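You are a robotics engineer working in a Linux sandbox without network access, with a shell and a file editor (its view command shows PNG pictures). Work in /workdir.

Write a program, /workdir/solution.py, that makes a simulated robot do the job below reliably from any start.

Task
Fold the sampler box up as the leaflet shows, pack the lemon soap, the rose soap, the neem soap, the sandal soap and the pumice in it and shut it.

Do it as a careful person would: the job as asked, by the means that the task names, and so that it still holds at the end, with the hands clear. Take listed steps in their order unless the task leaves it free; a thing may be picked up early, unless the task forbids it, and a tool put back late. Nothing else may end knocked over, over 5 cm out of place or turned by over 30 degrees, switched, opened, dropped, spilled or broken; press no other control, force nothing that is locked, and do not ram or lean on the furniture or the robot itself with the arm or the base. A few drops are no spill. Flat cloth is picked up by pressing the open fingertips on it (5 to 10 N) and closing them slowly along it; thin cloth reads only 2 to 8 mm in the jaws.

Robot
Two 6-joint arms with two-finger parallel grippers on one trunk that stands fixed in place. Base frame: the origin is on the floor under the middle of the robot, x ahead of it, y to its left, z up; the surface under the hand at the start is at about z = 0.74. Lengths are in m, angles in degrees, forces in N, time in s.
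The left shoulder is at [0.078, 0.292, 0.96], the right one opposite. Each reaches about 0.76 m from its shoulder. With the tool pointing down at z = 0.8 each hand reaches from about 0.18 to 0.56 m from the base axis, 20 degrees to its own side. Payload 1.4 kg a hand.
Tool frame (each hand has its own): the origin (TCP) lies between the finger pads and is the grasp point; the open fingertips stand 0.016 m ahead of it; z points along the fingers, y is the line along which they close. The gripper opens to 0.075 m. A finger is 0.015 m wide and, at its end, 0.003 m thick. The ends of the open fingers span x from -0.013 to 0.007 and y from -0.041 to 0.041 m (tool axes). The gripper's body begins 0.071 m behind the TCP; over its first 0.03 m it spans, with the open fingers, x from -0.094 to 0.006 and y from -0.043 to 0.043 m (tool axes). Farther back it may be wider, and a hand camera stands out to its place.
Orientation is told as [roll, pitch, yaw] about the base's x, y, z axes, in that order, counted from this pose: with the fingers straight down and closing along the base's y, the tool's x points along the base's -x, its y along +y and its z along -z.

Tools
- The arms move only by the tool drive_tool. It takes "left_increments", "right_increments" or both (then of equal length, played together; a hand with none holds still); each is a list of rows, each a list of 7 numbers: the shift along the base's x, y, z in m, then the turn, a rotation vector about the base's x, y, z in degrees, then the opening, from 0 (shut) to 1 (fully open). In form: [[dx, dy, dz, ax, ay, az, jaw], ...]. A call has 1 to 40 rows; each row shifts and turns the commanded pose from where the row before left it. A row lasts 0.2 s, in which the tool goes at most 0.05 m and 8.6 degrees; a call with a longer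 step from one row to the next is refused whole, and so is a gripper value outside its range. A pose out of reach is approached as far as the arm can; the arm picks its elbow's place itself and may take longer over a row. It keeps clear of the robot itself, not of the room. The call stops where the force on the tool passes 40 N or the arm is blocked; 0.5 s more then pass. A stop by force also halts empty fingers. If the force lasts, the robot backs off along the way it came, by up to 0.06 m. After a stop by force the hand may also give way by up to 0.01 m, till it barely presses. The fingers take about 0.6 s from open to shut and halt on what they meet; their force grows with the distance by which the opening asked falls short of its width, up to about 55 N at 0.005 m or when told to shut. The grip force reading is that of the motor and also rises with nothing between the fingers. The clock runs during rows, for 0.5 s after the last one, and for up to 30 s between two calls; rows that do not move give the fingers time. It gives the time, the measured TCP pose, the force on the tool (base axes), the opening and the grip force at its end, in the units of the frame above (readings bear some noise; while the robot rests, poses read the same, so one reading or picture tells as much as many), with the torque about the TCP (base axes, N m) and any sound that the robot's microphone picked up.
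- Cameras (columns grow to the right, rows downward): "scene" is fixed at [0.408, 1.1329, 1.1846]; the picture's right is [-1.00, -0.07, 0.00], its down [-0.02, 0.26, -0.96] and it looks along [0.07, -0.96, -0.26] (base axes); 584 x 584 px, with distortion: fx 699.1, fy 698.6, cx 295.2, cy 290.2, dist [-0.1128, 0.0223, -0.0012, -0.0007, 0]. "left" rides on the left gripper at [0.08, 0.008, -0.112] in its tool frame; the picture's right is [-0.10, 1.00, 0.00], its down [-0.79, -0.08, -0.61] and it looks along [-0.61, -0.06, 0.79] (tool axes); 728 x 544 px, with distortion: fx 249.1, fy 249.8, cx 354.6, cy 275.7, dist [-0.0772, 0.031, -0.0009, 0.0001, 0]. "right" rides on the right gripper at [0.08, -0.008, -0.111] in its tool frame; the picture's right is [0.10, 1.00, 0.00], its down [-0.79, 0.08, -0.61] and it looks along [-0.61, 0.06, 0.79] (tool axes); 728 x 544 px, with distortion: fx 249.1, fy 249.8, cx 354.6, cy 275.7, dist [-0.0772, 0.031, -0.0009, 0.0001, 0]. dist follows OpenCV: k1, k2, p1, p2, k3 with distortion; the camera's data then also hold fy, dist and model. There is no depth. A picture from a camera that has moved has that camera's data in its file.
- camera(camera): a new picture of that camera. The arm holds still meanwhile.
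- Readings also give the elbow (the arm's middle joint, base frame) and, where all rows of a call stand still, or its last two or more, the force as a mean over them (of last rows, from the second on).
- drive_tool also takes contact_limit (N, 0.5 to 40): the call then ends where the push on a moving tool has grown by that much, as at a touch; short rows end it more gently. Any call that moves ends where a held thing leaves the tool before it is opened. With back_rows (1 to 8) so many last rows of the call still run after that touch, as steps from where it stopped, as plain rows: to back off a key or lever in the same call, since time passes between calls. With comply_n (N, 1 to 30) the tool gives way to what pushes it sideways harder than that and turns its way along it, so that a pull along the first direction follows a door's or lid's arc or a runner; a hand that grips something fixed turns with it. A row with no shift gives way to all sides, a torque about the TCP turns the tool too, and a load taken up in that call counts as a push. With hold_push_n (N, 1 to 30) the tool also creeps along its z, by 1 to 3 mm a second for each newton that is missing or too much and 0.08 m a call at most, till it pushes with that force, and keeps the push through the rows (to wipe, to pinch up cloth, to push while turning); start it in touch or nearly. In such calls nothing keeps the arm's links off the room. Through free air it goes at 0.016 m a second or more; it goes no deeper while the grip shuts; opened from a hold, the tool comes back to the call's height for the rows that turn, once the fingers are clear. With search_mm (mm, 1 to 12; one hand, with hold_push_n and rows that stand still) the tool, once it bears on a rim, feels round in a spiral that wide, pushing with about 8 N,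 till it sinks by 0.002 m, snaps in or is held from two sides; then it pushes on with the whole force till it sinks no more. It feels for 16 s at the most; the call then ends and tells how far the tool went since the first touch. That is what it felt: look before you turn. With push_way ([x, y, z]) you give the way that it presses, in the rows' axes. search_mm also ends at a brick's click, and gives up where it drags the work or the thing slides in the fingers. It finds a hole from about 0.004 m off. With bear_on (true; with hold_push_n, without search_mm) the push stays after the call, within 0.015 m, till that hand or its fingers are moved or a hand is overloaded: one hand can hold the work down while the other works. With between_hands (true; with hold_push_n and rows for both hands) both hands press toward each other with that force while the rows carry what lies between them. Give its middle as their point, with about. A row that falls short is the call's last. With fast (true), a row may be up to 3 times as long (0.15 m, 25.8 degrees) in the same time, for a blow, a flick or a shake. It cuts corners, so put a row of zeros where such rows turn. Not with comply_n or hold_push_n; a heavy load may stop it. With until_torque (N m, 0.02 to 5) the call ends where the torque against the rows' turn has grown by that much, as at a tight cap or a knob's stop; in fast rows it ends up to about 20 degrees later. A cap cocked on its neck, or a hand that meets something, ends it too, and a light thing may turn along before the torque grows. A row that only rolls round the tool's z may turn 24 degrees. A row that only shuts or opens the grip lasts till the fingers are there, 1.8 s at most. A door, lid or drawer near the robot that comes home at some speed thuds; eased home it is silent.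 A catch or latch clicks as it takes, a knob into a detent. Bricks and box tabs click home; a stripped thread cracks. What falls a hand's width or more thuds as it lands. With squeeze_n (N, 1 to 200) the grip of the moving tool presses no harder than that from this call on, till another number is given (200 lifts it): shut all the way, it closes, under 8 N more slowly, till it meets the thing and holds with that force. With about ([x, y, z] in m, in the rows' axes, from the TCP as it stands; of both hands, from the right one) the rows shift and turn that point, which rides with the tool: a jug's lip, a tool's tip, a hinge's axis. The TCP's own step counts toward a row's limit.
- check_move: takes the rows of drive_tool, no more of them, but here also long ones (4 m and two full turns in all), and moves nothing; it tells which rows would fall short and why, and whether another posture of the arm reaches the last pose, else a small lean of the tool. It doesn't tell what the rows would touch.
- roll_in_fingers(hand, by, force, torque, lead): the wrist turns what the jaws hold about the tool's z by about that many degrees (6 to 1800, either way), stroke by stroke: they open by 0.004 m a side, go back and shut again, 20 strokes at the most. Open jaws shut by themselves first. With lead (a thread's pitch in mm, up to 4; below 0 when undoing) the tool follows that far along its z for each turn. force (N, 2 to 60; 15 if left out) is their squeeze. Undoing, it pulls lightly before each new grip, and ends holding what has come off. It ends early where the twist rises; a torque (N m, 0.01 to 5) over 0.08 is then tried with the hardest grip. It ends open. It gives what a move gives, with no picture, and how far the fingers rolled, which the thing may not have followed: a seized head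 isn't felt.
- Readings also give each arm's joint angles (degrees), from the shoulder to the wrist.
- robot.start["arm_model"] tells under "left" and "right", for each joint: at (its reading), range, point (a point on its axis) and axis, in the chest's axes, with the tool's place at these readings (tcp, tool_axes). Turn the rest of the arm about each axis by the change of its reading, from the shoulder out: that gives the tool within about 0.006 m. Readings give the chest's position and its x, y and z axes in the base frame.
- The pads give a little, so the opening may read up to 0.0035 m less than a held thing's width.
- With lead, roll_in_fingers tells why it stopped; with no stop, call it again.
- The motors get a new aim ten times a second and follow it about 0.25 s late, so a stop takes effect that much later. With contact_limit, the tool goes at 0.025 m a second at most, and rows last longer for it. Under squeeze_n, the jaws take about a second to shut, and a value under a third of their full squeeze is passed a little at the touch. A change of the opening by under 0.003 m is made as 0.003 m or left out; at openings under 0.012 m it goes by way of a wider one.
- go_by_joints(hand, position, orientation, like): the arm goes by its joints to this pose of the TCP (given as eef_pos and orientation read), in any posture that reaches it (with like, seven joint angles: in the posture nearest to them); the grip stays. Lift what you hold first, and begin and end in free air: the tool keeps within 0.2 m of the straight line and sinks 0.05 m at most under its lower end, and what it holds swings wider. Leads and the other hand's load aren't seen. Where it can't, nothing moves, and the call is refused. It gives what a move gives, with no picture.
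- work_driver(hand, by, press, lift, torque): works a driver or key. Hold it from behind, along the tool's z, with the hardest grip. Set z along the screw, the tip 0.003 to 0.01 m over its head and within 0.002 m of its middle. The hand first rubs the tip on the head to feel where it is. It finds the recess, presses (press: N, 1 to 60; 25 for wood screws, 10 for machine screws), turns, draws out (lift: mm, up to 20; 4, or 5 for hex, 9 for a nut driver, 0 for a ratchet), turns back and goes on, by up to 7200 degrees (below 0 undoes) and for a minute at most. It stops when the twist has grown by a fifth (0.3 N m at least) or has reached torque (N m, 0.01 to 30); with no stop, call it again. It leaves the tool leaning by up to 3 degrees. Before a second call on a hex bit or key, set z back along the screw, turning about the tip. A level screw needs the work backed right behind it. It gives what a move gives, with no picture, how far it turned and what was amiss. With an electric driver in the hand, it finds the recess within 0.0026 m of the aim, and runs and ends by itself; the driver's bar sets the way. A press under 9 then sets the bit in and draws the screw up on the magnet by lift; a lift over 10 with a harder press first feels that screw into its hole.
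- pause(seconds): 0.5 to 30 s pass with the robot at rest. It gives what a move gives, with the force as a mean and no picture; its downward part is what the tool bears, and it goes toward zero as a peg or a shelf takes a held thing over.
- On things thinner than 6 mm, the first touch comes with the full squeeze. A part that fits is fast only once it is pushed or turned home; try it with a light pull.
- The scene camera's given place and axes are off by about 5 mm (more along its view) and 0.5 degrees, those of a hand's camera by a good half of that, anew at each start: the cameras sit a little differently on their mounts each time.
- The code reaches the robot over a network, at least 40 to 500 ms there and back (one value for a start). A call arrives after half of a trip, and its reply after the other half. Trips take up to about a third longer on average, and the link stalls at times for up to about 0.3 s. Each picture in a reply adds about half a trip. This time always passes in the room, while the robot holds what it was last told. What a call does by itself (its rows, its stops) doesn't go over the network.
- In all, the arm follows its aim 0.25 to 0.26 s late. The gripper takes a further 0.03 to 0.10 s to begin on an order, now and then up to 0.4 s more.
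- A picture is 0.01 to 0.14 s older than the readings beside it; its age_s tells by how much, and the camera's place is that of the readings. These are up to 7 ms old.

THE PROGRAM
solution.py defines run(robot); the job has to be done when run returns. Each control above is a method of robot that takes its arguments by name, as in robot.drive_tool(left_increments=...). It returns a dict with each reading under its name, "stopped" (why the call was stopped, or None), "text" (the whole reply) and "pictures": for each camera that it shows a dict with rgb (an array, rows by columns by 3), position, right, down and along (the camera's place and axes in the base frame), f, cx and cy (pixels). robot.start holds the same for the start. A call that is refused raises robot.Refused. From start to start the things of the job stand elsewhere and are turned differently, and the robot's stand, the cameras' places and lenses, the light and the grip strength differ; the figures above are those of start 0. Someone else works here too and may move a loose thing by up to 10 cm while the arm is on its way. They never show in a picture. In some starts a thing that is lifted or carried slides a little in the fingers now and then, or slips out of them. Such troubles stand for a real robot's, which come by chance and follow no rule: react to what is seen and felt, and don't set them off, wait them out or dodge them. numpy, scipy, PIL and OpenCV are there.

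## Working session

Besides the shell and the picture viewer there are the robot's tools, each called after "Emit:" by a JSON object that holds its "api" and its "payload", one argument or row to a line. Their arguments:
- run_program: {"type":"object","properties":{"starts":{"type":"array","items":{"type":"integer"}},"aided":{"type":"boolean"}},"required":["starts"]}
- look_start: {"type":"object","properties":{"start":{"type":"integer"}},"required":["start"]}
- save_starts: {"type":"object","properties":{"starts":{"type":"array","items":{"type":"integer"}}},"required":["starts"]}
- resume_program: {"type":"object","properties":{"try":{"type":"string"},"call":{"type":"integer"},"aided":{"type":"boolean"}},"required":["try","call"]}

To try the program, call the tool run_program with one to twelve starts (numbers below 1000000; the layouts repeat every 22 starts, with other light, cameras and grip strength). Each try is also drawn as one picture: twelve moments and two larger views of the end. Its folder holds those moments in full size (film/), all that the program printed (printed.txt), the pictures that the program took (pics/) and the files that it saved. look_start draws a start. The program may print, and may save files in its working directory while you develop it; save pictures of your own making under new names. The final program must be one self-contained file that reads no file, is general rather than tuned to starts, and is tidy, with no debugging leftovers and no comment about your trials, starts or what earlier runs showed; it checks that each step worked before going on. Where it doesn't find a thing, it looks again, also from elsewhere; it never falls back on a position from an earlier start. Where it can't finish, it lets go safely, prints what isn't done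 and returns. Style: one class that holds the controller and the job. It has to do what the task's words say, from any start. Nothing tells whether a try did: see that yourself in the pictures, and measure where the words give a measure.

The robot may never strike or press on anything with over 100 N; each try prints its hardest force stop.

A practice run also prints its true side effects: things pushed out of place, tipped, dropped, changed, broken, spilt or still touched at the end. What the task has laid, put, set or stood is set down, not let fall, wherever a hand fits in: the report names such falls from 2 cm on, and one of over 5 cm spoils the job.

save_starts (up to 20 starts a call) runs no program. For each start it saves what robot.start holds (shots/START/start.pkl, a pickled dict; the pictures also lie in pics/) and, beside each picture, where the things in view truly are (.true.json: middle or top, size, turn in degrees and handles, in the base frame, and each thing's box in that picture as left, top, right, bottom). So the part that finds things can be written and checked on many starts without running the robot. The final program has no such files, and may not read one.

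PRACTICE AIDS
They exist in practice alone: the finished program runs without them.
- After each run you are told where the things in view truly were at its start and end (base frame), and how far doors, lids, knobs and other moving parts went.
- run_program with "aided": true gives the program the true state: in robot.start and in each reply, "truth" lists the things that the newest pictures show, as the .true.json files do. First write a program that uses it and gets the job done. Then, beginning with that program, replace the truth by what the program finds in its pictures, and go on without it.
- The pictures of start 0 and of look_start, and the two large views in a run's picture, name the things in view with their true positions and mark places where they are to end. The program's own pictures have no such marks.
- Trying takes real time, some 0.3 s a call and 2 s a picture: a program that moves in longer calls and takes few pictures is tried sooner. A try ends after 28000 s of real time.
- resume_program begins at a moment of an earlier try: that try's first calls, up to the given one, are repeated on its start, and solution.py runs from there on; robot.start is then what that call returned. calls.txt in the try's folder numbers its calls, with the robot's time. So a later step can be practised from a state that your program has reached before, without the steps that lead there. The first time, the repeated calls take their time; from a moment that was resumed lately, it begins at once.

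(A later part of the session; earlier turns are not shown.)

View /workdir/v/sc1.png

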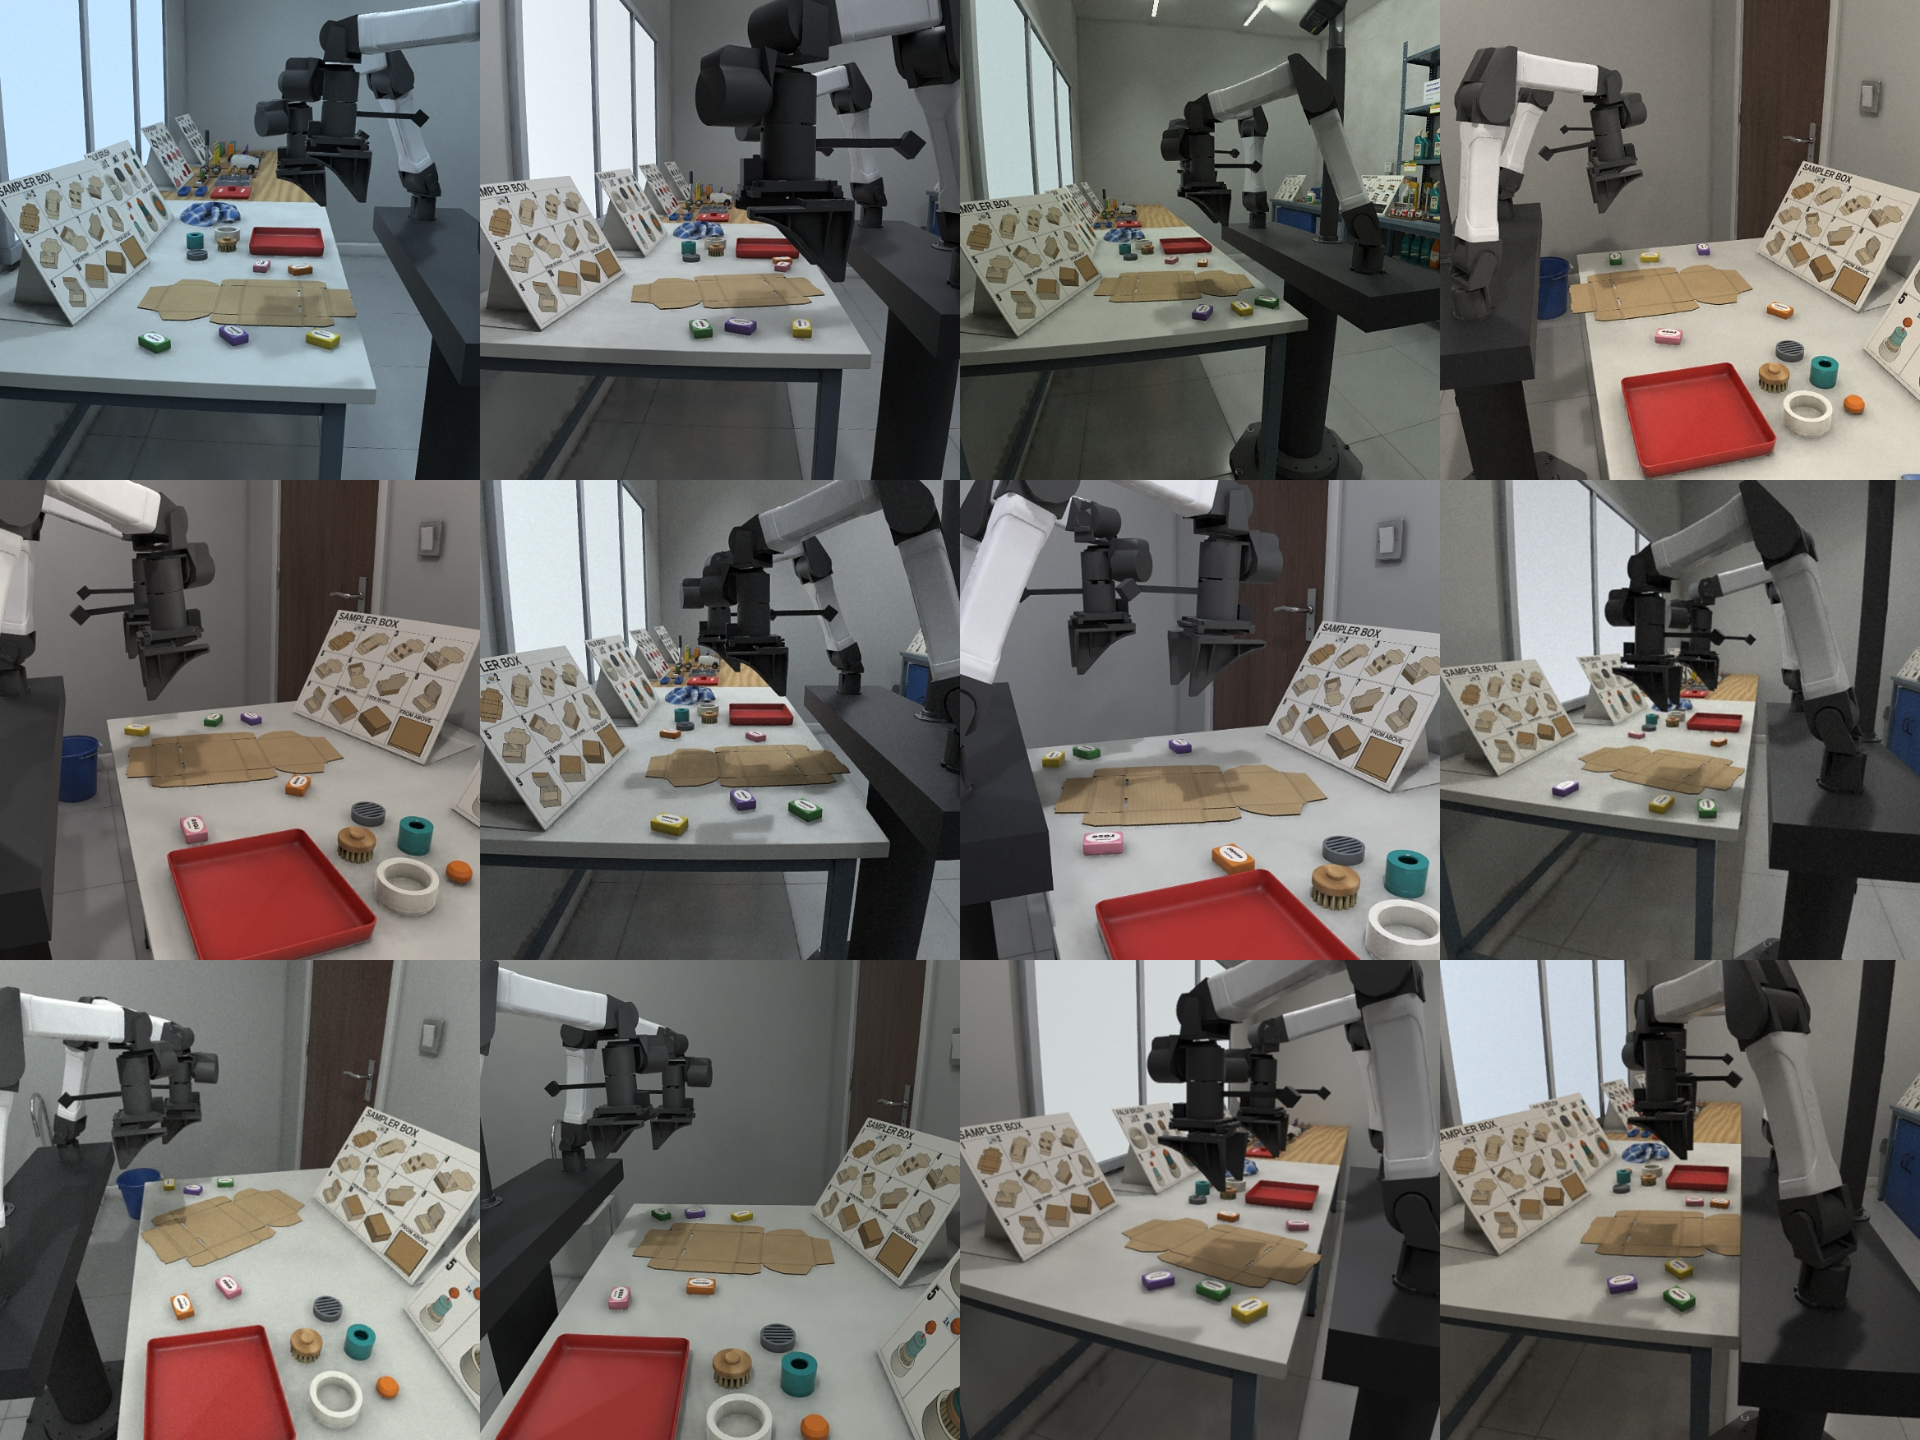

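View /workdir/v/leaf.png

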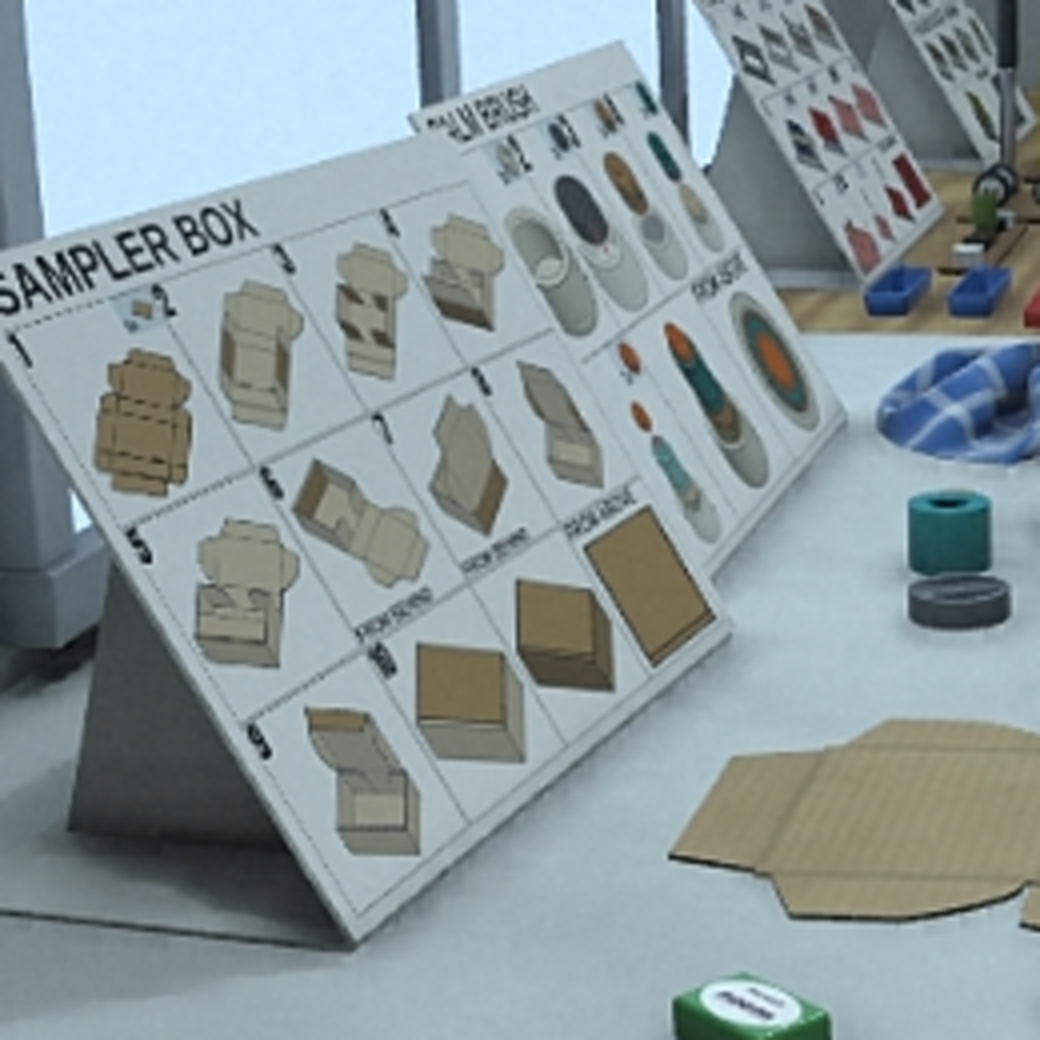

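```bash
cd /workdir; python3 - <<'E'
import json,pickle,numpy as np,collections
acc=collections.defaultdict(list)
for i in range(20):
    th={}
    for c in ['scene','left','right']:
        for t in json.load(open(f'/workdir/shots/{i}/pics/000_{c}.true.json'))['things']: th[t['name']]=t
    b=th['sampler box']; c=np.array(b['centre']); a=np.radians(b['yaw']+90)
    R=np.array([[np.cos(a),-np.sin(a),0],[np.sin(a),np.cos(a),0],[0,0,1]])
    for n,t in th.items():
        if 'moves' in t:
            acc[n].append(np.r_[R.T@(np.array(t['centre'])-c),R.T@(np.array(t['pivot'])-c),R.T@np.array(t['axis']),R.T@(np.array(t['handles'][0])-c) if 'handles' in t else [0,0,0], t['now'], t['shut_open']])
        if n=='sampler box inside':
            acc[n].append(np.r_[R.T@(np.array(t['top'])-c),t['size']])
np.set_printoptions(precision=4,suppress=True,linewidth=200)
for n,v in acc.items(): print(n,len(v),np.mean(v,0),np.std(v,0).max())
E
```

```text
sampler box inside 20 [0.0017 0.0001 0.002  0.136  0.092 ] 0.0004677980842906439
sampler box right front ear 19 [-0.0905 -0.1059  0.     -0.0612 -0.1065  0.      0.0016  1.0005  0.     -0.1133 -0.1016  0.      0.     90.      0.    ] 0.005552062288859809
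sampler box wall top 15 [-0.117   0.0004  0.     -0.1136  0.0003  0.      0.0026  1.0003  0.      0.      0.      0.      0.     90.      0.    ] 0.005041330449876539
sampler box front wall 16 [-0.0892  0.0002  0.     -0.0645  0.0002  0.      0.0021  1.0001  0.      0.      0.      0.      0.     90.      0.    ] 0.005220283924348675
sampler box inner wall 14 [-0.1447  0.0004  0.     -0.1202  0.0004  0.      0.0028  1.0003  0.     -0.1606  0.0005  0.      0.     90.      0.    ] 0.005131266030192693
sampler box right side 19 [-0.     -0.106   0.     -0.0001 -0.0814  0.     -1.0001  0.0017  0.      0.      0.      0.      0.     90.      0.    ] 0.005613187100888337
sampler box right back ear 17 [ 0.0884 -0.1061  0.      0.0609 -0.1068  0.     -0.0027 -1.0003  0.      0.1095 -0.1021  0.      0.     90.      0.    ] 0.0050080194693542775
sampler box left front ear 16 [-0.0903  0.1063  0.     -0.061   0.107   0.      0.0019  1.0004  0.     -0.1131  0.0964  0.      0.     90.      0.    ] 0.005496079637765699
sampler box back wall 15 [ 0.0893 -0.0001  0.      0.0646  0.0001  0.     -0.0024 -1.      0.      0.      0.      0.      0.     90.      0.    ] 0.00519062438626437
sampler box left side 18 [ 0.0003  0.1063  0.      0.      0.0817  0.      1.0004 -0.0027  0.      0.      0.      0.      0.     90.      0.    ] 0.004952377779412061
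sampler box right lid wing 6 [ 0.1761 -0.0955  0.      0.1733 -0.0772  0.     -1.0003  0.0021  0.      0.1877 -0.1103  0.      0.     90.      0.    ] 0.005137490611325897
sampler box lid 3 [ 0.173   0.0003  0.      0.1137  0.0002  0.      0.0006 -0.9991  0.      0.      0.      0.      0.     90.      0.    ] 0.004691729257939151
sampler box left lid wing 4 [ 0.1763  0.0952  0.      0.1732  0.0768  0.      1.0014 -0.0037  0.      0.1879  0.1096  0.      0.     90.      0.    ] 0.0037933556174600826
sampler box lid flap 2 [ 0.2529  0.0001  0.      0.2329  0.0004  0.     -0.0004 -0.9967  0.      0.2657  0.      0.      0.     90.      0.    ] 0.005492716768252964
sampler box left back ear 10 [ 0.0886  0.1061  0.      0.0612  0.107   0.     -0.0012 -1.0004  0.      0.1097  0.0963  0.      0.     90.      0.    ] 0.005192452162526306
```

Emit:
{"api": "look_start", "payload": {
  "start": 2
}}

```text
clock: 0.0
left_eef_pos: [0.321, 0.0953, 0.9525]
left_orientation: [0.0, -0.2, -0.1]
left_wrist_force: [-0.2, 1.0, -0.4]
left_ft_torque: [0.02, -0.05, -0.03]
left_gripper_width: 0.0749
left_grip_force: 0.1
left_joint angles: [33.9, 21.0, 0.0, 85.8, 73.0, 90.1, 33.8]
left_elbow: [0.1549, 0.2359, 1.2062]
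right_eef_pos: [0.2812, -0.1799, 1.0069]
right_orientation: [0.2, 0.0, 0.1]
right_wrist_force: [-0.9, -0.1, 0.8]
right_ft_torque: [-0.02, 0.01, 0.0]
right_gripper_width: 0.0749
right_grip_force: 0.1
right_joint angles: [24.3, 4.3, 0.0, 94.1, 81.6, 89.9, 24.1]
right_elbow: [0.096, -0.2839, 1.2229]
chest position: [-0.0, -0.0001, 0.96]
chest axes: [[1.0, 0.0, 0.0], [0.0, 1.0, 0.0], [0.0, 0.0, 1.0]]
pictures: runs/002_start2/pics/000_scene.png, runs/002_start2/pics/000_right.png, runs/002_start2/pics/000_left.png
```

Emit:
{"api": "save_starts", "payload": {
  "starts": [20,21,22,23,24,25,33,44,46]
}}

```text
shots/20: start.pkl, pics/000_scene.true.json, pics/000_right.true.json, pics/000_left.true.json
shots/21: start.pkl, pics/000_scene.true.json, pics/000_right.true.json, pics/000_left.true.json
shots/22: start.pkl, pics/000_scene.true.json, pics/000_right.true.json, pics/000_left.true.json
shots/23: start.pkl, pics/000_scene.true.json, pics/000_right.true.json, pics/000_left.true.json
shots/24: start.pkl, pics/000_scene.true.json, pics/000_right.true.json, pics/000_left.true.json
shots/25: start.pkl, pics/000_scene.true.json, pics/000_right.true.json, pics/000_left.true.json
shots/33: start.pkl, pics/000_scene.true.json, pics/000_right.true.json, pics/000_left.true.json
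shots/44: start.pkl, pics/000_scene.true.json, pics/000_right.true.json, pics/000_left.true.json
shots/46: start.pkl, pics/000_scene.true.json, pics/000_right.true.json, pics/000_left.true.json
```

```bash
cd /workdir; python3 - <<'E'
import json,pickle
for i in [0,22,44,20,21,1,23,2,24,46,3,25,11,33]:
    th={}
    for c in ['scene','left','right']:
        for t in json.load(open(f'/workdir/shots/{i}/pics/000_{c}.true.json'))['things']: th[t['name']]=t
    s=pickle.load(open(f'/workdir/shots/{i}/start.pkl','rb'))
    print(i, s['left_eef_pos'], s['right_eef_pos'], s['chest position'], s['pictures']['scene']['position'])
    for n,t in th.items():
        if 'size' in t and 'centre' in t: print('    ',n,t['centre'],t['size'],t['yaw'])
E
```

```text
0 [0.2829, 0.1781, 1.0155] [0.3238, -0.086, 0.9518] [0.0, 0.0002, 0.96] [0.408  1.1329 1.1846]
     sampler box [0.43, -0.001, 0.741] [0.163, 0.129, 0.003] -89.0
     lemon soap [0.334, 0.197, 0.749] [0.052, 0.034, 0.018] 147.0
     rose soap [0.461, -0.211, 0.749] [0.052, 0.034, 0.018] -100.0
     neem soap [0.627, 0.235, 0.749] [0.052, 0.034, 0.018] 140.0
     sandal soap [0.368, -0.192, 0.749] [0.052, 0.034, 0.018] -151.0
     pumice [0.493, 0.192, 0.749] [0.052, 0.034, 0.018] -55.0
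22 [0.3597, 0.1619, 0.9519] [0.3116, -0.1202, 0.9519] [0.0001, 0.0002, 0.9601] [0.1508 0.6787 1.2185]
     sampler box [0.43, -0.001, 0.741] [0.163, 0.129, 0.003] -89.0
     lemon soap [0.334, 0.196, 0.749] [0.052, 0.034, 0.018] 147.0
     rose soap [0.461, -0.212, 0.749] [0.052, 0.034, 0.018] -100.0
     neem soap [0.627, 0.235, 0.749] [0.052, 0.034, 0.018] 140.0
     sandal soap [0.368, -0.192, 0.749] [0.052, 0.034, 0.018] -151.0
     pumice [0.493, 0.192, 0.749] [0.052, 0.034, 0.018] -55.0
44 [0.3141, 0.5425, 0.9517] [0.3052, -0.1348, 0.99] [0.0001, 0.0001, 0.96] [ 0.3303 -0.7158  1.0712]
     sampler box [0.43, -0.001, 0.741] [0.163, 0.129, 0.003] -89.0
     lemon soap [0.334, 0.197, 0.749] [0.052, 0.034, 0.018] 147.0
     rose soap [0.461, -0.211, 0.749] [0.052, 0.034, 0.018] -100.0
     neem soap [0.627, 0.235, 0.749] [0.052, 0.034, 0.018] 140.0
     sandal soap [0.368, -0.192, 0.749] [0.052, 0.034, 0.018] -151.0
     pumice [0.493, 0.192, 0.749] [0.052, 0.034, 0.018] -55.0
20 [0.2686, 0.0484, 0.9531] [0.3431, -0.1933, 0.9529] [0.0001, -0.0002, 0.96] [ 0.2734 -0.8484  1.0425]
     sampler box [0.349, -0.086, 0.741] [0.163, 0.129, 0.003] -91.0
     lemon soap [0.315, 0.197, 0.749] [0.052, 0.034, 0.018] 10.0
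     rose soap [0.394, -0.285, 0.749] [0.052, 0.034, 0.018] 177.0
     neem soap [0.589, 0.128, 0.749] [0.052, 0.034, 0.018] 51.0
     sandal soap [0.283, -0.295, 0.749] [0.052, 0.034, 0.018] -59.0
     pumice [0.36, 0.101, 0.749] [0.052, 0.034, 0.018] -167.0
21 [0.326, 0.0727, 0.953] [0.3629, -0.2674, 0.9528] [0.0001, 0.0001, 0.96] [ 0.2643 -1.2856  1.1858]
     sampler box [0.466, -0.124, 0.741] [0.163, 0.129, 0.003] -121.0
     lemon soap [0.419, 0.082, 0.749] [0.052, 0.034, 0.018] 40.0
     rose soap [0.522, -0.41, 0.749] [0.052, 0.034, 0.018] 44.0
     neem soap [0.542, 0.071, 0.749] [0.052, 0.034, 0.018] 70.0
     sandal soap [0.424, -0.34, 0.749] [0.052, 0.034, 0.018] -32.0
     pumice [0.62, 0.054, 0.749] [0.052, 0.034, 0.018] 37.0
1 [0.3334, 0.5169, 0.9505] [0.3152, -0.11, 0.9521] [-0.0, -0.0001, 0.9601] [0.4253 0.9965 1.0634]
     sampler box [0.415, -0.055, 0.741] [0.163, 0.129, 0.003] -78.0
     lemon soap [0.317, 0.212, 0.749] [0.052, 0.034, 0.018] 87.0
     rose soap [0.315, -0.247, 0.749] [0.052, 0.034, 0.018] 68.0
     neem soap [0.5, 0.223, 0.749] [0.052, 0.034, 0.018] -72.0
     sandal soap [0.311, -0.318, 0.749] [0.052, 0.034, 0.018] 17.0
     pumice [0.428, 0.207, 0.749] [0.052, 0.034, 0.018] -22.0
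23 [0.3335, 0.5174, 0.9511] [0.3541, -0.1743, 0.9519] [0.0001, -0.0001, 0.96] [ 0.0906 -0.6888  1.2434]
     sampler box [0.415, -0.055, 0.741] [0.163, 0.129, 0.003] -78.0
     lemon soap [0.317, 0.212, 0.749] [0.052, 0.034, 0.018] 87.0
     rose soap [0.315, -0.247, 0.749] [0.052, 0.034, 0.018] 68.0
     neem soap [0.5, 0.223, 0.749] [0.052, 0.034, 0.018] -72.0
     sandal soap [0.311, -0.318, 0.749] [0.052, 0.034, 0.018] 17.0
     pumice [0.428, 0.207, 0.749] [0.052, 0.034, 0.018] -22.0
2 [0.321, 0.0953, 0.9525] [0.2812, -0.1799, 1.0069] [-0.0, -0.0001, 0.96] [0.5445 0.856  1.0532]
     sampler box [0.464, -0.068, 0.741] [0.163, 0.129, 0.003] 84.0
     lemon soap [0.292, 0.175, 0.749] [0.052, 0.034, 0.018] -82.0
     rose soap [0.388, -0.307, 0.749] [0.052, 0.034, 0.018] 58.0
     neem soap [0.218, 0.152, 0.749] [0.052, 0.034, 0.018] 132.0
     sandal soap [0.287, -0.242, 0.749] [0.052, 0.034, 0.018] -108.0
     pumice [0.385, 0.175, 0.749] [0.052, 0.034, 0.018] 57.0
24 [0.3244, 0.0809, 0.9532] [0.3053, -0.1348, 1.0051] [0.0, 0.0001, 0.9601] [0.1416 0.8059 1.2168]
     sampler box [0.464, -0.067, 0.741] [0.163, 0.129, 0.003] 84.0
     lemon soap [0.292, 0.175, 0.749] [0.052, 0.034, 0.018] -82.0
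     rose soap [0.388, -0.307, 0.749] [0.052, 0.034, 0.018] 58.0
     neem soap [0.218, 0.152, 0.749] [0.052, 0.034, 0.018] 132.0
     sandal soap [0.287, -0.242, 0.749] [0.052, 0.034, 0.018] -108.0
     pumice [0.385, 0.175, 0.749] [0.052, 0.034, 0.018] 57.0
46 [0.3252, 0.0762, 0.9528] [0.2858, -0.1729, 0.9976] [0.0, 0.0001, 0.9601] [0.1717 0.823  1.187 ]
     sampler box [0.464, -0.068, 0.741] [0.163, 0.129, 0.003] 84.0
     lemon soap [0.292, 0.175, 0.749] [0.052, 0.034, 0.018] -82.0
     rose soap [0.388, -0.307, 0.749] [0.052, 0.034, 0.018] 58.0
     neem soap [0.218, 0.152, 0.749] [0.052, 0.034, 0.018] 132.0
     sandal soap [0.287, -0.242, 0.749] [0.052, 0.034, 0.018] -108.0
     pumice [0.385, 0.175, 0.749] [0.052, 0.034, 0.018] 57.0
3 [0.3366, 0.5123, 0.951] [0.3107, -0.1216, 0.9975] [0.0001, -0.0001, 0.9598] [ 0.233  -1.1282  1.2713]
     sampler box [0.401, -0.044, 0.741] [0.163, 0.129, 0.003] -90.0
     lemon soap [0.463, 0.152, 0.749] [0.052, 0.034, 0.018] -16.0
     rose soap [0.42, -0.282, 0.749] [0.052, 0.034, 0.018] 156.0
     neem soap [0.366, 0.163, 0.749] [0.052, 0.034, 0.018] -94.0
     sandal soap [0.687, -0.238, 0.749] [0.052, 0.034, 0.018] 126.0
     pumice [0.628, 0.173, 0.749] [0.052, 0.034, 0.018] -98.0
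25 [0.3111, 0.1228, 0.9518] [0.2541, -0.4705, 0.9822] [0.0, 0.0001, 0.96] [ 0.338  -1.0098  1.1   ]
     sampler box [0.401, -0.044, 0.741] [0.163, 0.129, 0.003] -90.0
     lemon soap [0.463, 0.152, 0.749] [0.052, 0.034, 0.018] -16.0
     rose soap [0.42, -0.282, 0.749] [0.052, 0.034, 0.018] 156.0
     neem soap [0.366, 0.163, 0.749] [0.052, 0.034, 0.018] -94.0
     sandal soap [0.687, -0.238, 0.749] [0.052, 0.034, 0.018] 126.0
     pumice [0.628, 0.173, 0.749] [0.052, 0.034, 0.018] -98.0
     red tray [0.402, -0.53, 0.754] [0.21, 0.2, 0.028] -90.0
11 [0.2722, 0.0295, 0.9896] [0.2995, -0.2569, 1.0229] [-0.0001, 0.0, 0.9602] [0.1793 0.7666 1.154 ]
     sampler box [0.367, -0.115, 0.741] [0.163, 0.129, 0.003] 95.0
     lemon soap [0.282, 0.071, 0.749] [0.052, 0.034, 0.018] -44.0
     rose soap [0.293, -0.31, 0.749] [0.052, 0.034, 0.018] 9.0
     neem soap [0.266, 0.172, 0.749] [0.052, 0.034, 0.018] 139.0
     sandal soap [0.22, -0.306, 0.749] [0.052, 0.034, 0.018] 170.0
     pumice [0.379, 0.141, 0.749] [0.052, 0.034, 0.018] -151.0
33 [0.3208, 0.0924, 0.9528] [0.319, -0.2325, 0.9526] [0.0001, 0.0, 0.9599] [0.1171 0.7264 1.2284]
     sampler box [0.367, -0.115, 0.741] [0.163, 0.129, 0.003] 95.0
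     lemon soap [0.282, 0.071, 0.749] [0.052, 0.034, 0.018] -44.0
     rose soap [0.293, -0.31, 0.749] [0.052, 0.034, 0.018] 9.0
     neem soap [0.266, 0.172, 0.749] [0.052, 0.034, 0.018] 139.0
     sandal soap [0.22, -0.306, 0.749] [0.052, 0.034, 0.018] 170.0
     pumice [0.379, 0.141, 0.749] [0.052, 0.034, 0.018] -151.0
```

View /workdir/runs/002_start2/pics/000_left.png

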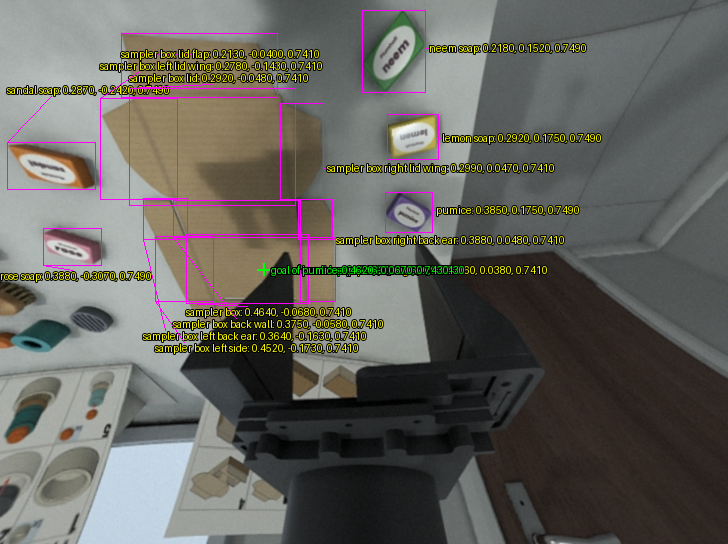

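View /workdir/v/sc2.png

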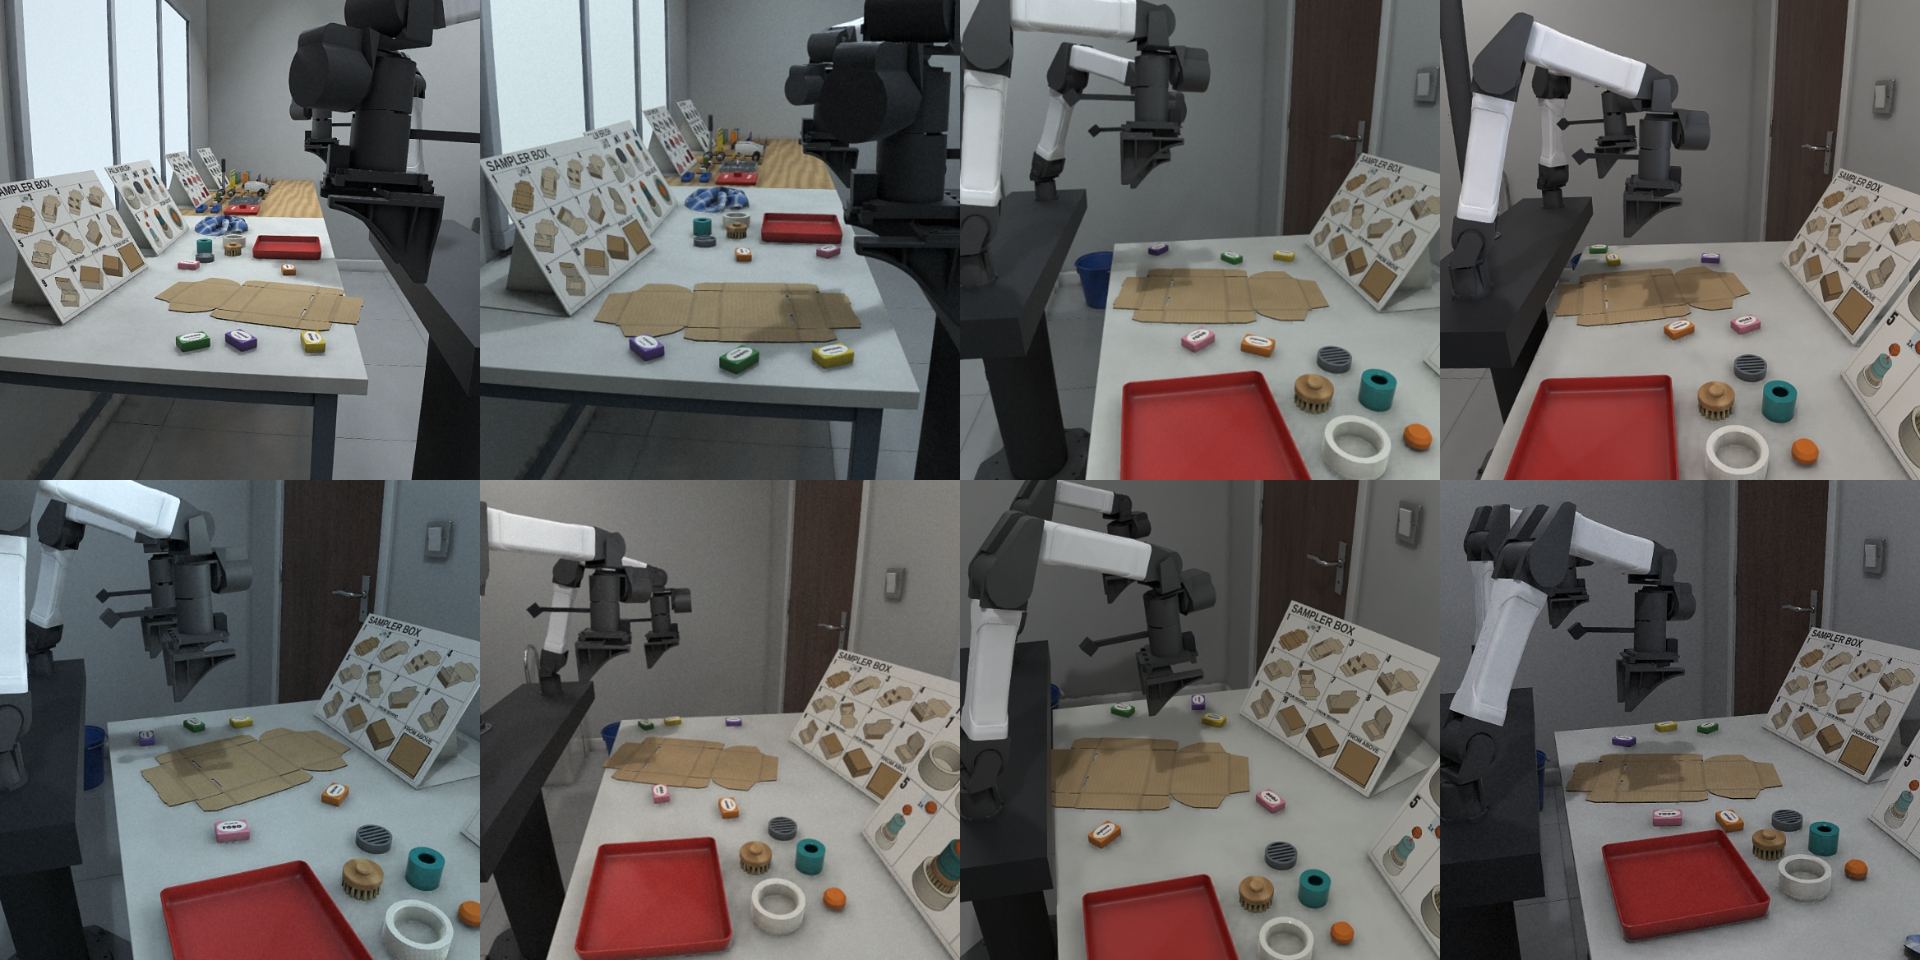

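```bash
mkdir -p /workdir/dev; cd /workdir; cat > dev/base.py <<'E'
import numpy as np, cv2, time, os, pickle
from scipy.spatial.transform import Rotation as Rot
np.set_printoptions(precision=4, suppress=True, linewidth=200)
R0 = np.diag([-1.0, 1.0, -1.0])
def rpy2R(o): return Rot.from_euler('xyz', o, degrees=True).as_matrix() @ R0
def R2rpy(R): return Rot.from_matrix(R @ R0).as_euler('xyz', degrees=True)
def rot(axis, deg):
    a = np.array(axis, float); return Rot.from_rotvec(a / np.linalg.norm(a) * np.radians(deg)).as_matrix()
def pixray(pic, uv):
    K = np.array([[pic['f'], 0, pic['cx']], [0, pic['fy'], pic['cy']], [0, 0, 1]])
    n = cv2.undistortPointsIter(np.array(uv, float).reshape(-1, 1, 2), K, np.array(pic['dist'], float), None, None, (3, 40, 1e-9)).reshape(-1, 2)
    return n[:, :1] * np.array(pic['right']) + n[:, 1:] * np.array(pic['down']) + np.array(pic['along'])
def onplane(pic, uv, z=0.74):
    d = pixray(pic, uv); p = np.array(pic['position'])
    return p + d * ((z - p[2]) / d[:, 2:])
def proj(pic, P):
    q = np.atleast_2d(P) - np.array(pic['position'])
    z = q @ np.array(pic['along']); x = q @ np.array(pic['right']) / z; y = q @ np.array(pic['down']) / z
    k1, k2, p1, p2, k3 = pic['dist']; r2 = x * x + y * y; f = 1 + k1 * r2 + k2 * r2 * r2
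    return np.stack([pic['f'] * (x * f + 2 * p1 * x * y + p2 * (r2 + 2 * x * x)) + pic['cx'], pic['fy'] * (y * f + p1 * (r2 + 2 * y * y) + 2 * p2 * x * y) + pic['cy']], 1)
E
cat > dev/e1.py <<'E'
def run(robot):
    s = robot.start
    print(os.getcwd(), os.listdir('.'), os.path.exists('/workdir/dev/base.py'))
    print([a for a in dir(robot) if not a.startswith('_')])
    print(s.keys()); print(s.get('truth'))
    cmd = {h: [np.array(s[h + '_eef_pos']), rpy2R(s[h + '_orientation'])] for h in ('left', 'right')}
    def go(h, p, R, jaw=1, **k):
        p0, Ra = cmd[h]; d = np.array(p) - p0; w = Rot.from_matrix(R @ Ra.T).as_rotvec(degrees=True)
        n = int(max(1, np.ceil(np.linalg.norm(d) / 0.03), np.ceil(np.linalg.norm(w) / 7)))
        t=time.time()
        r = robot.drive_tool(**{h + '_increments': [list(d / n) + list(w / n) + [jaw]] * n}, **k)
        cmd[h] = [np.array(p, float), R]
        print(h, 'cmd', np.array(p), R2rpy(R), 'got', r[h + '_eef_pos'], r[h + '_orientation'], r[h + '_wrist_force'], r['stopped'], r['clock'], list(r['pictures']) if 'pictures' in r else None, time.time()-t)
        return r
    r = go('right', [0.3, -0.35, 0.98], rpy2R([0, 0, 0])); print(r['text']); print(r.keys())
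    for p, o in [([0.45, 0.0, 0.95], [0, -40, 0]), ([0.58, 0.08, 0.93], [0, -50, 0]), ([0.60, 0.06, 0.84], [0, -45, 0]), ([0.60, -0.04, 0.84], [0, -45, 0]),([0.62, -0.04, 0.92], [0, -50, 0]), ([0.60, -0.12, 0.9], [0, -50, 0])]:
        go('left', p, rpy2R(o))
        t=time.time(); r = robot.camera(camera='left'); print(time.time()-t, r.keys())
        robot.camera(camera='scene')
    print(r['text'])
E
python3 - <<'E'
exec(open('/workdir/dev/base.py').read())
s=pickle.load(open('/workdir/shots/5/start.pkl','rb'))
print(onplane(s['pictures']['scene'],np.array([[62,352],[145,262],[410,386]])*584/480))
E
cat dev/base.py dev/e1.py > solution.py
```

```text
[[ 0.7022  0.2743  0.74  ]
 [ 0.6868 -0.2238  0.74  ]
 [ 0.176   0.3611  0.74  ]]
```

```bash
cd /workdir; python3 - <<'E'
s=open('dev/e1.py').read()
a=s.index('for p, o in'); b=s.index('\n',a)
s=s[:a]+"for p, o in [([0.45, 0.05, 0.97], [0, -40, 0]), ([0.66, 0.14, 0.95], [0, -50, 0]), ([0.65, 0.14, 0.85], [0, -45, 0]), ([0.65, 0.0, 0.85], [0, -45, 0]),([0.68, 0.0, 0.94], [0, -50, 0]), ([0.66, -0.08, 0.9], [0, -50, 0]), ([0.45, 0.0, 0.95], [0, -20, 0]), ([0.40, -0.04, 0.90], [0, 0, 0]), ([0.30, -0.04, 0.82], [0, 0, 0]), ([0.5, -0.04, 0.84], [0, 0, 0])]:"+s[b:]
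open('dev/e1.py','w').write(s)
E
cat dev/base.py dev/e1.py > solution.py
```

```text
(no output)
```

Emit:
{"api": "run_program", "payload": {
  "starts": [5],
  "aided": true
}}

```text
start 5: the program ran to its end; ended at 37 s after 31 calls; force stops 0; side effects: none; picture: runs/004_start5/film.png
truly, at the start (base frame, m): sampler box middle [0.314, -0.045, 0.741], turned -85.0 degrees; lemon soap middle [0.5, 0.256, 0.749], turned -23.0 degrees; sampler box inside top [0.315, -0.044, 0.743], turned -85.0 degrees; rose soap middle [0.33, -0.234, 0.749], turned -56.0 degrees; neem soap middle [0.275, 0.206, 0.749], turned -58.0 degrees; sandal soap middle [0.568, -0.26, 0.749], turned -25.0 degrees; pumice middle [0.38, 0.165, 0.749], turned -73.0 degrees; sampler box right back ear middle [0.411, -0.143, 0.741], turned to 0.0 degrees (shut 90.0, open 0.0); sampler box left side middle [0.305, 0.061, 0.741], turned to -0.0 degrees (shut 90.0, open 0.0); sampler box right side middle [0.322, -0.15, 0.741], turned to -0.0 degrees (shut 90.0, open 0.0); sampler box left back ear middle [0.393, 0.068, 0.741], turned to 0.0 degrees (shut 90.0, open 0.0); sampler box left front ear middle [0.215, 0.054, 0.741], turned to -0.0 degrees (shut 90.0, open 0.0); sampler box right lid wing middle [0.497, -0.125, 0.741], turned to 0.0 degrees (shut 90.0, open 0.0); sampler box back wall middle [0.403, -0.037, 0.741], turned to -0.0 degrees (shut 90.0, open 0.0); sampler box right front ear middle [0.232, -0.158, 0.741], turned to -0.0 degrees (shut 90.0, open 0.0); sampler box left lid wing middle [0.481, 0.065, 0.741], turned to 0.0 degrees (shut 90.0, open 0.0)
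truly, at the end (base frame, m): sampler box middle [0.314, -0.045, 0.741], turned -85.0 degrees; lemon soap middle [0.5, 0.256, 0.749], turned -23.0 degrees; sampler box inside top [0.315, -0.044, 0.743], turned -85.0 degrees; rose soap middle [0.33, -0.234, 0.749], turned -56.0 degrees; neem soap middle [0.275, 0.206, 0.749], turned -58.0 degrees; sandal soap middle [0.568, -0.26, 0.749], turned -25.0 degrees; pumice middle [0.38, 0.165, 0.749], turned -73.0 degrees; sampler box left lid wing middle [0.481, 0.065, 0.741], turned to 0.0 degrees (shut 90.0, open 0.0); sampler box left back ear middle [0.393, 0.068, 0.741], turned to 0.0 degrees (shut 90.0, open 0.0); sampler box lid middle [0.486, -0.03, 0.741], turned to -0.0 degrees (shut 90.0, open 0.0); sampler box back wall middle [0.403, -0.037, 0.741], turned to -0.0 degrees (shut 90.0, open 0.0); sampler box lid flap middle [0.565, -0.024, 0.741], turned to 0.0 degrees (shut 90.0, open 0.0); sampler box left side middle [0.305, 0.061, 0.741], turned to -0.0 degrees (shut 90.0, open 0.0); sampler box right lid wing middle [0.497, -0.125, 0.741], turned to 0.0 degrees (shut 90.0, open 0.0); sampler box right back ear middle [0.411, -0.143, 0.741], turned to 0.0 degrees (shut 90.0, open 0.0); sampler box right side middle [0.322, -0.15, 0.741], turned to -0.0 degrees (shut 90.0, open 0.0)
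truly, parts that move: sampler box right back ear turns from 90 (shut) to 0 (open) degrees: 0 at the start, 0 to 0 on the way, 0 at the end; sampler box left side turns from 90 (shut) to 0 (open) degrees: -0 at the start, -0 to -0 on the way, -0 at the end; sampler box right side turns from 90 (shut) to 0 (open) degrees: -0 at the start, -0 to -0 on the way, -0 at the end; sampler box left back ear turns from 90 (shut) to 0 (open) degrees: 0 at the start, 0 to 0 on the way, 0 at the end; sampler box left front ear turns from 90 (shut) to 0 (open) degrees: -0 at the start, -0 to -0 on the way, -0 at the end; sampler box right lid wing turns from 90 (shut) to 0 (open) degrees: 0 at the start, 0 to 0 on the way, 0 at the end; sampler box back wall turns from 90 (shut) to 0 (open) degrees: -0 at the start, -0 to -0 on the way, -0 at the end; sampler box right front ear turns from 90 (shut) to 0 (open) degrees: -0 at the start, -0 to -0 on the way, -0 at the end
rip_force', 'left_joint angles', 'left_elbow', 'right_eef_pos', 'right_orientation', 'right_wrist_force', 'right_ft_torque', 'right_gripper_width', 'right_grip_force', 'right_joint angles', 'right_elbow', "right joints allow a turn about the tool's z of", 'chest position', 'chest axes', 'truth', 'pictures'])
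left cmd [0.45 0.05 0.97] [  0. -40.   0.] got [0.4479, 0.0495, 0.9718] [-0.1, -39.9, 0.1] [-0.1, 2.1, -0.8] None 4.4 [] 1.4221360683441162
1.2479829788208008 dict_keys(['stopped', 'text', 'taken', 'truth', 'pictures'])
left cmd [0.66 0.14 0.95] [  0. -50.   0.] got [0.6596, 0.139, 0.9505] [-0.3, -50.0, 0.6] [-3.4, 0.4, -0.6] None 8.4 [] 2.114654302597046
1.1594409942626953 dict_keys(['stopped', 'text', 'taken', 'truth', 'pictures'])
left cmd [0.65 0.14 0.85] [  0. -45.   0.] got [0.6513, 0.1386, 0.8513] [0.4, -45.0, -0.3] [-3.3, 1.0, 1.1] None 11.6 [] 1.3396682739257812
0.8844351768493652 dict_keys(['stopped', 'text', 'taken', 'truth', 'pictures'])
left cmd [0.65 0.   0.85] [  0. -45.   0.] got [0.6497, 0.0176, 0.8511] [-0.1, -45.3, 0.0] [-1.2, 0.2, 0.0] None 15.0 [] 1.3546421527862549
1.0179734230041504 dict_keys(['stopped', 'text', 'taken', 'truth', 'pictures'])
left cmd [0.68 0.   0.94] [  0. -50.   0.] got [0.6494, 0.0173, 0.8551] [-0.3, -45.5, 0.0] [1.8, -0.8, -1.3] None 17.8 [] 1.0361323356628418
1.1545453071594238 dict_keys(['stopped', 'text', 'taken', 'truth', 'pictures'])
left cmd [ 0.66 -0.08  0.9 ] [  0. -50.   0.] got [0.6424, 0.0006, 0.8466] [-0.5, -45.7, 0.0] [0.9, 0.2, 0.0] None 20.7 [] 1.0315544605255127
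0.9602653980255127 dict_keys(['stopped', 'text', 'taken', 'truth', 'pictures'])
left cmd [0.45 0.   0.95] [  0. -20.   0.] got [0.434, 0.0805, 0.8951] [-0.1, -15.8, 0.1] [1.2, -1.5, -0.2] None 24.7 [] 1.9080991744995117
1.022702932357788 dict_keys(['stopped', 'text', 'taken', 'truth', 'pictures'])
left cmd [ 0.4  -0.04  0.9 ] [0. 0. 0.] got [0.3844, 0.0409, 0.8441] [-0.1, 4.1, 0.0] [-0.7, 1.2, -0.4] None 28.1 [] 1.4466211795806885
1.2059016227722168 dict_keys(['stopped', 'text', 'taken', 'truth', 'pictures'])
left cmd [ 0.3  -0.04  0.82] [0. 0. 0.] got [0.2829, 0.0412, 0.7651] [0.1, 4.2, 0.0] [1.7, -2.3, -0.1] None 31.5 [] 1.683732271194458
1.0005919933319092 dict_keys(['stopped', 'text', 'taken', 'truth', 'pictures'])
left cmd [ 0.5  -0.04  0.84] [0. 0. 0.] got [0.466, 0.0386, 0.7841] [-0.6, 3.7, 0.3] [-1.1, 0.9, 0.5] None 35.3 [] 1.5991504192352295
0.9271125793457031 dict_keys(['stopped', 'text', 'taken', 'truth', 'pictures'])
taken
```

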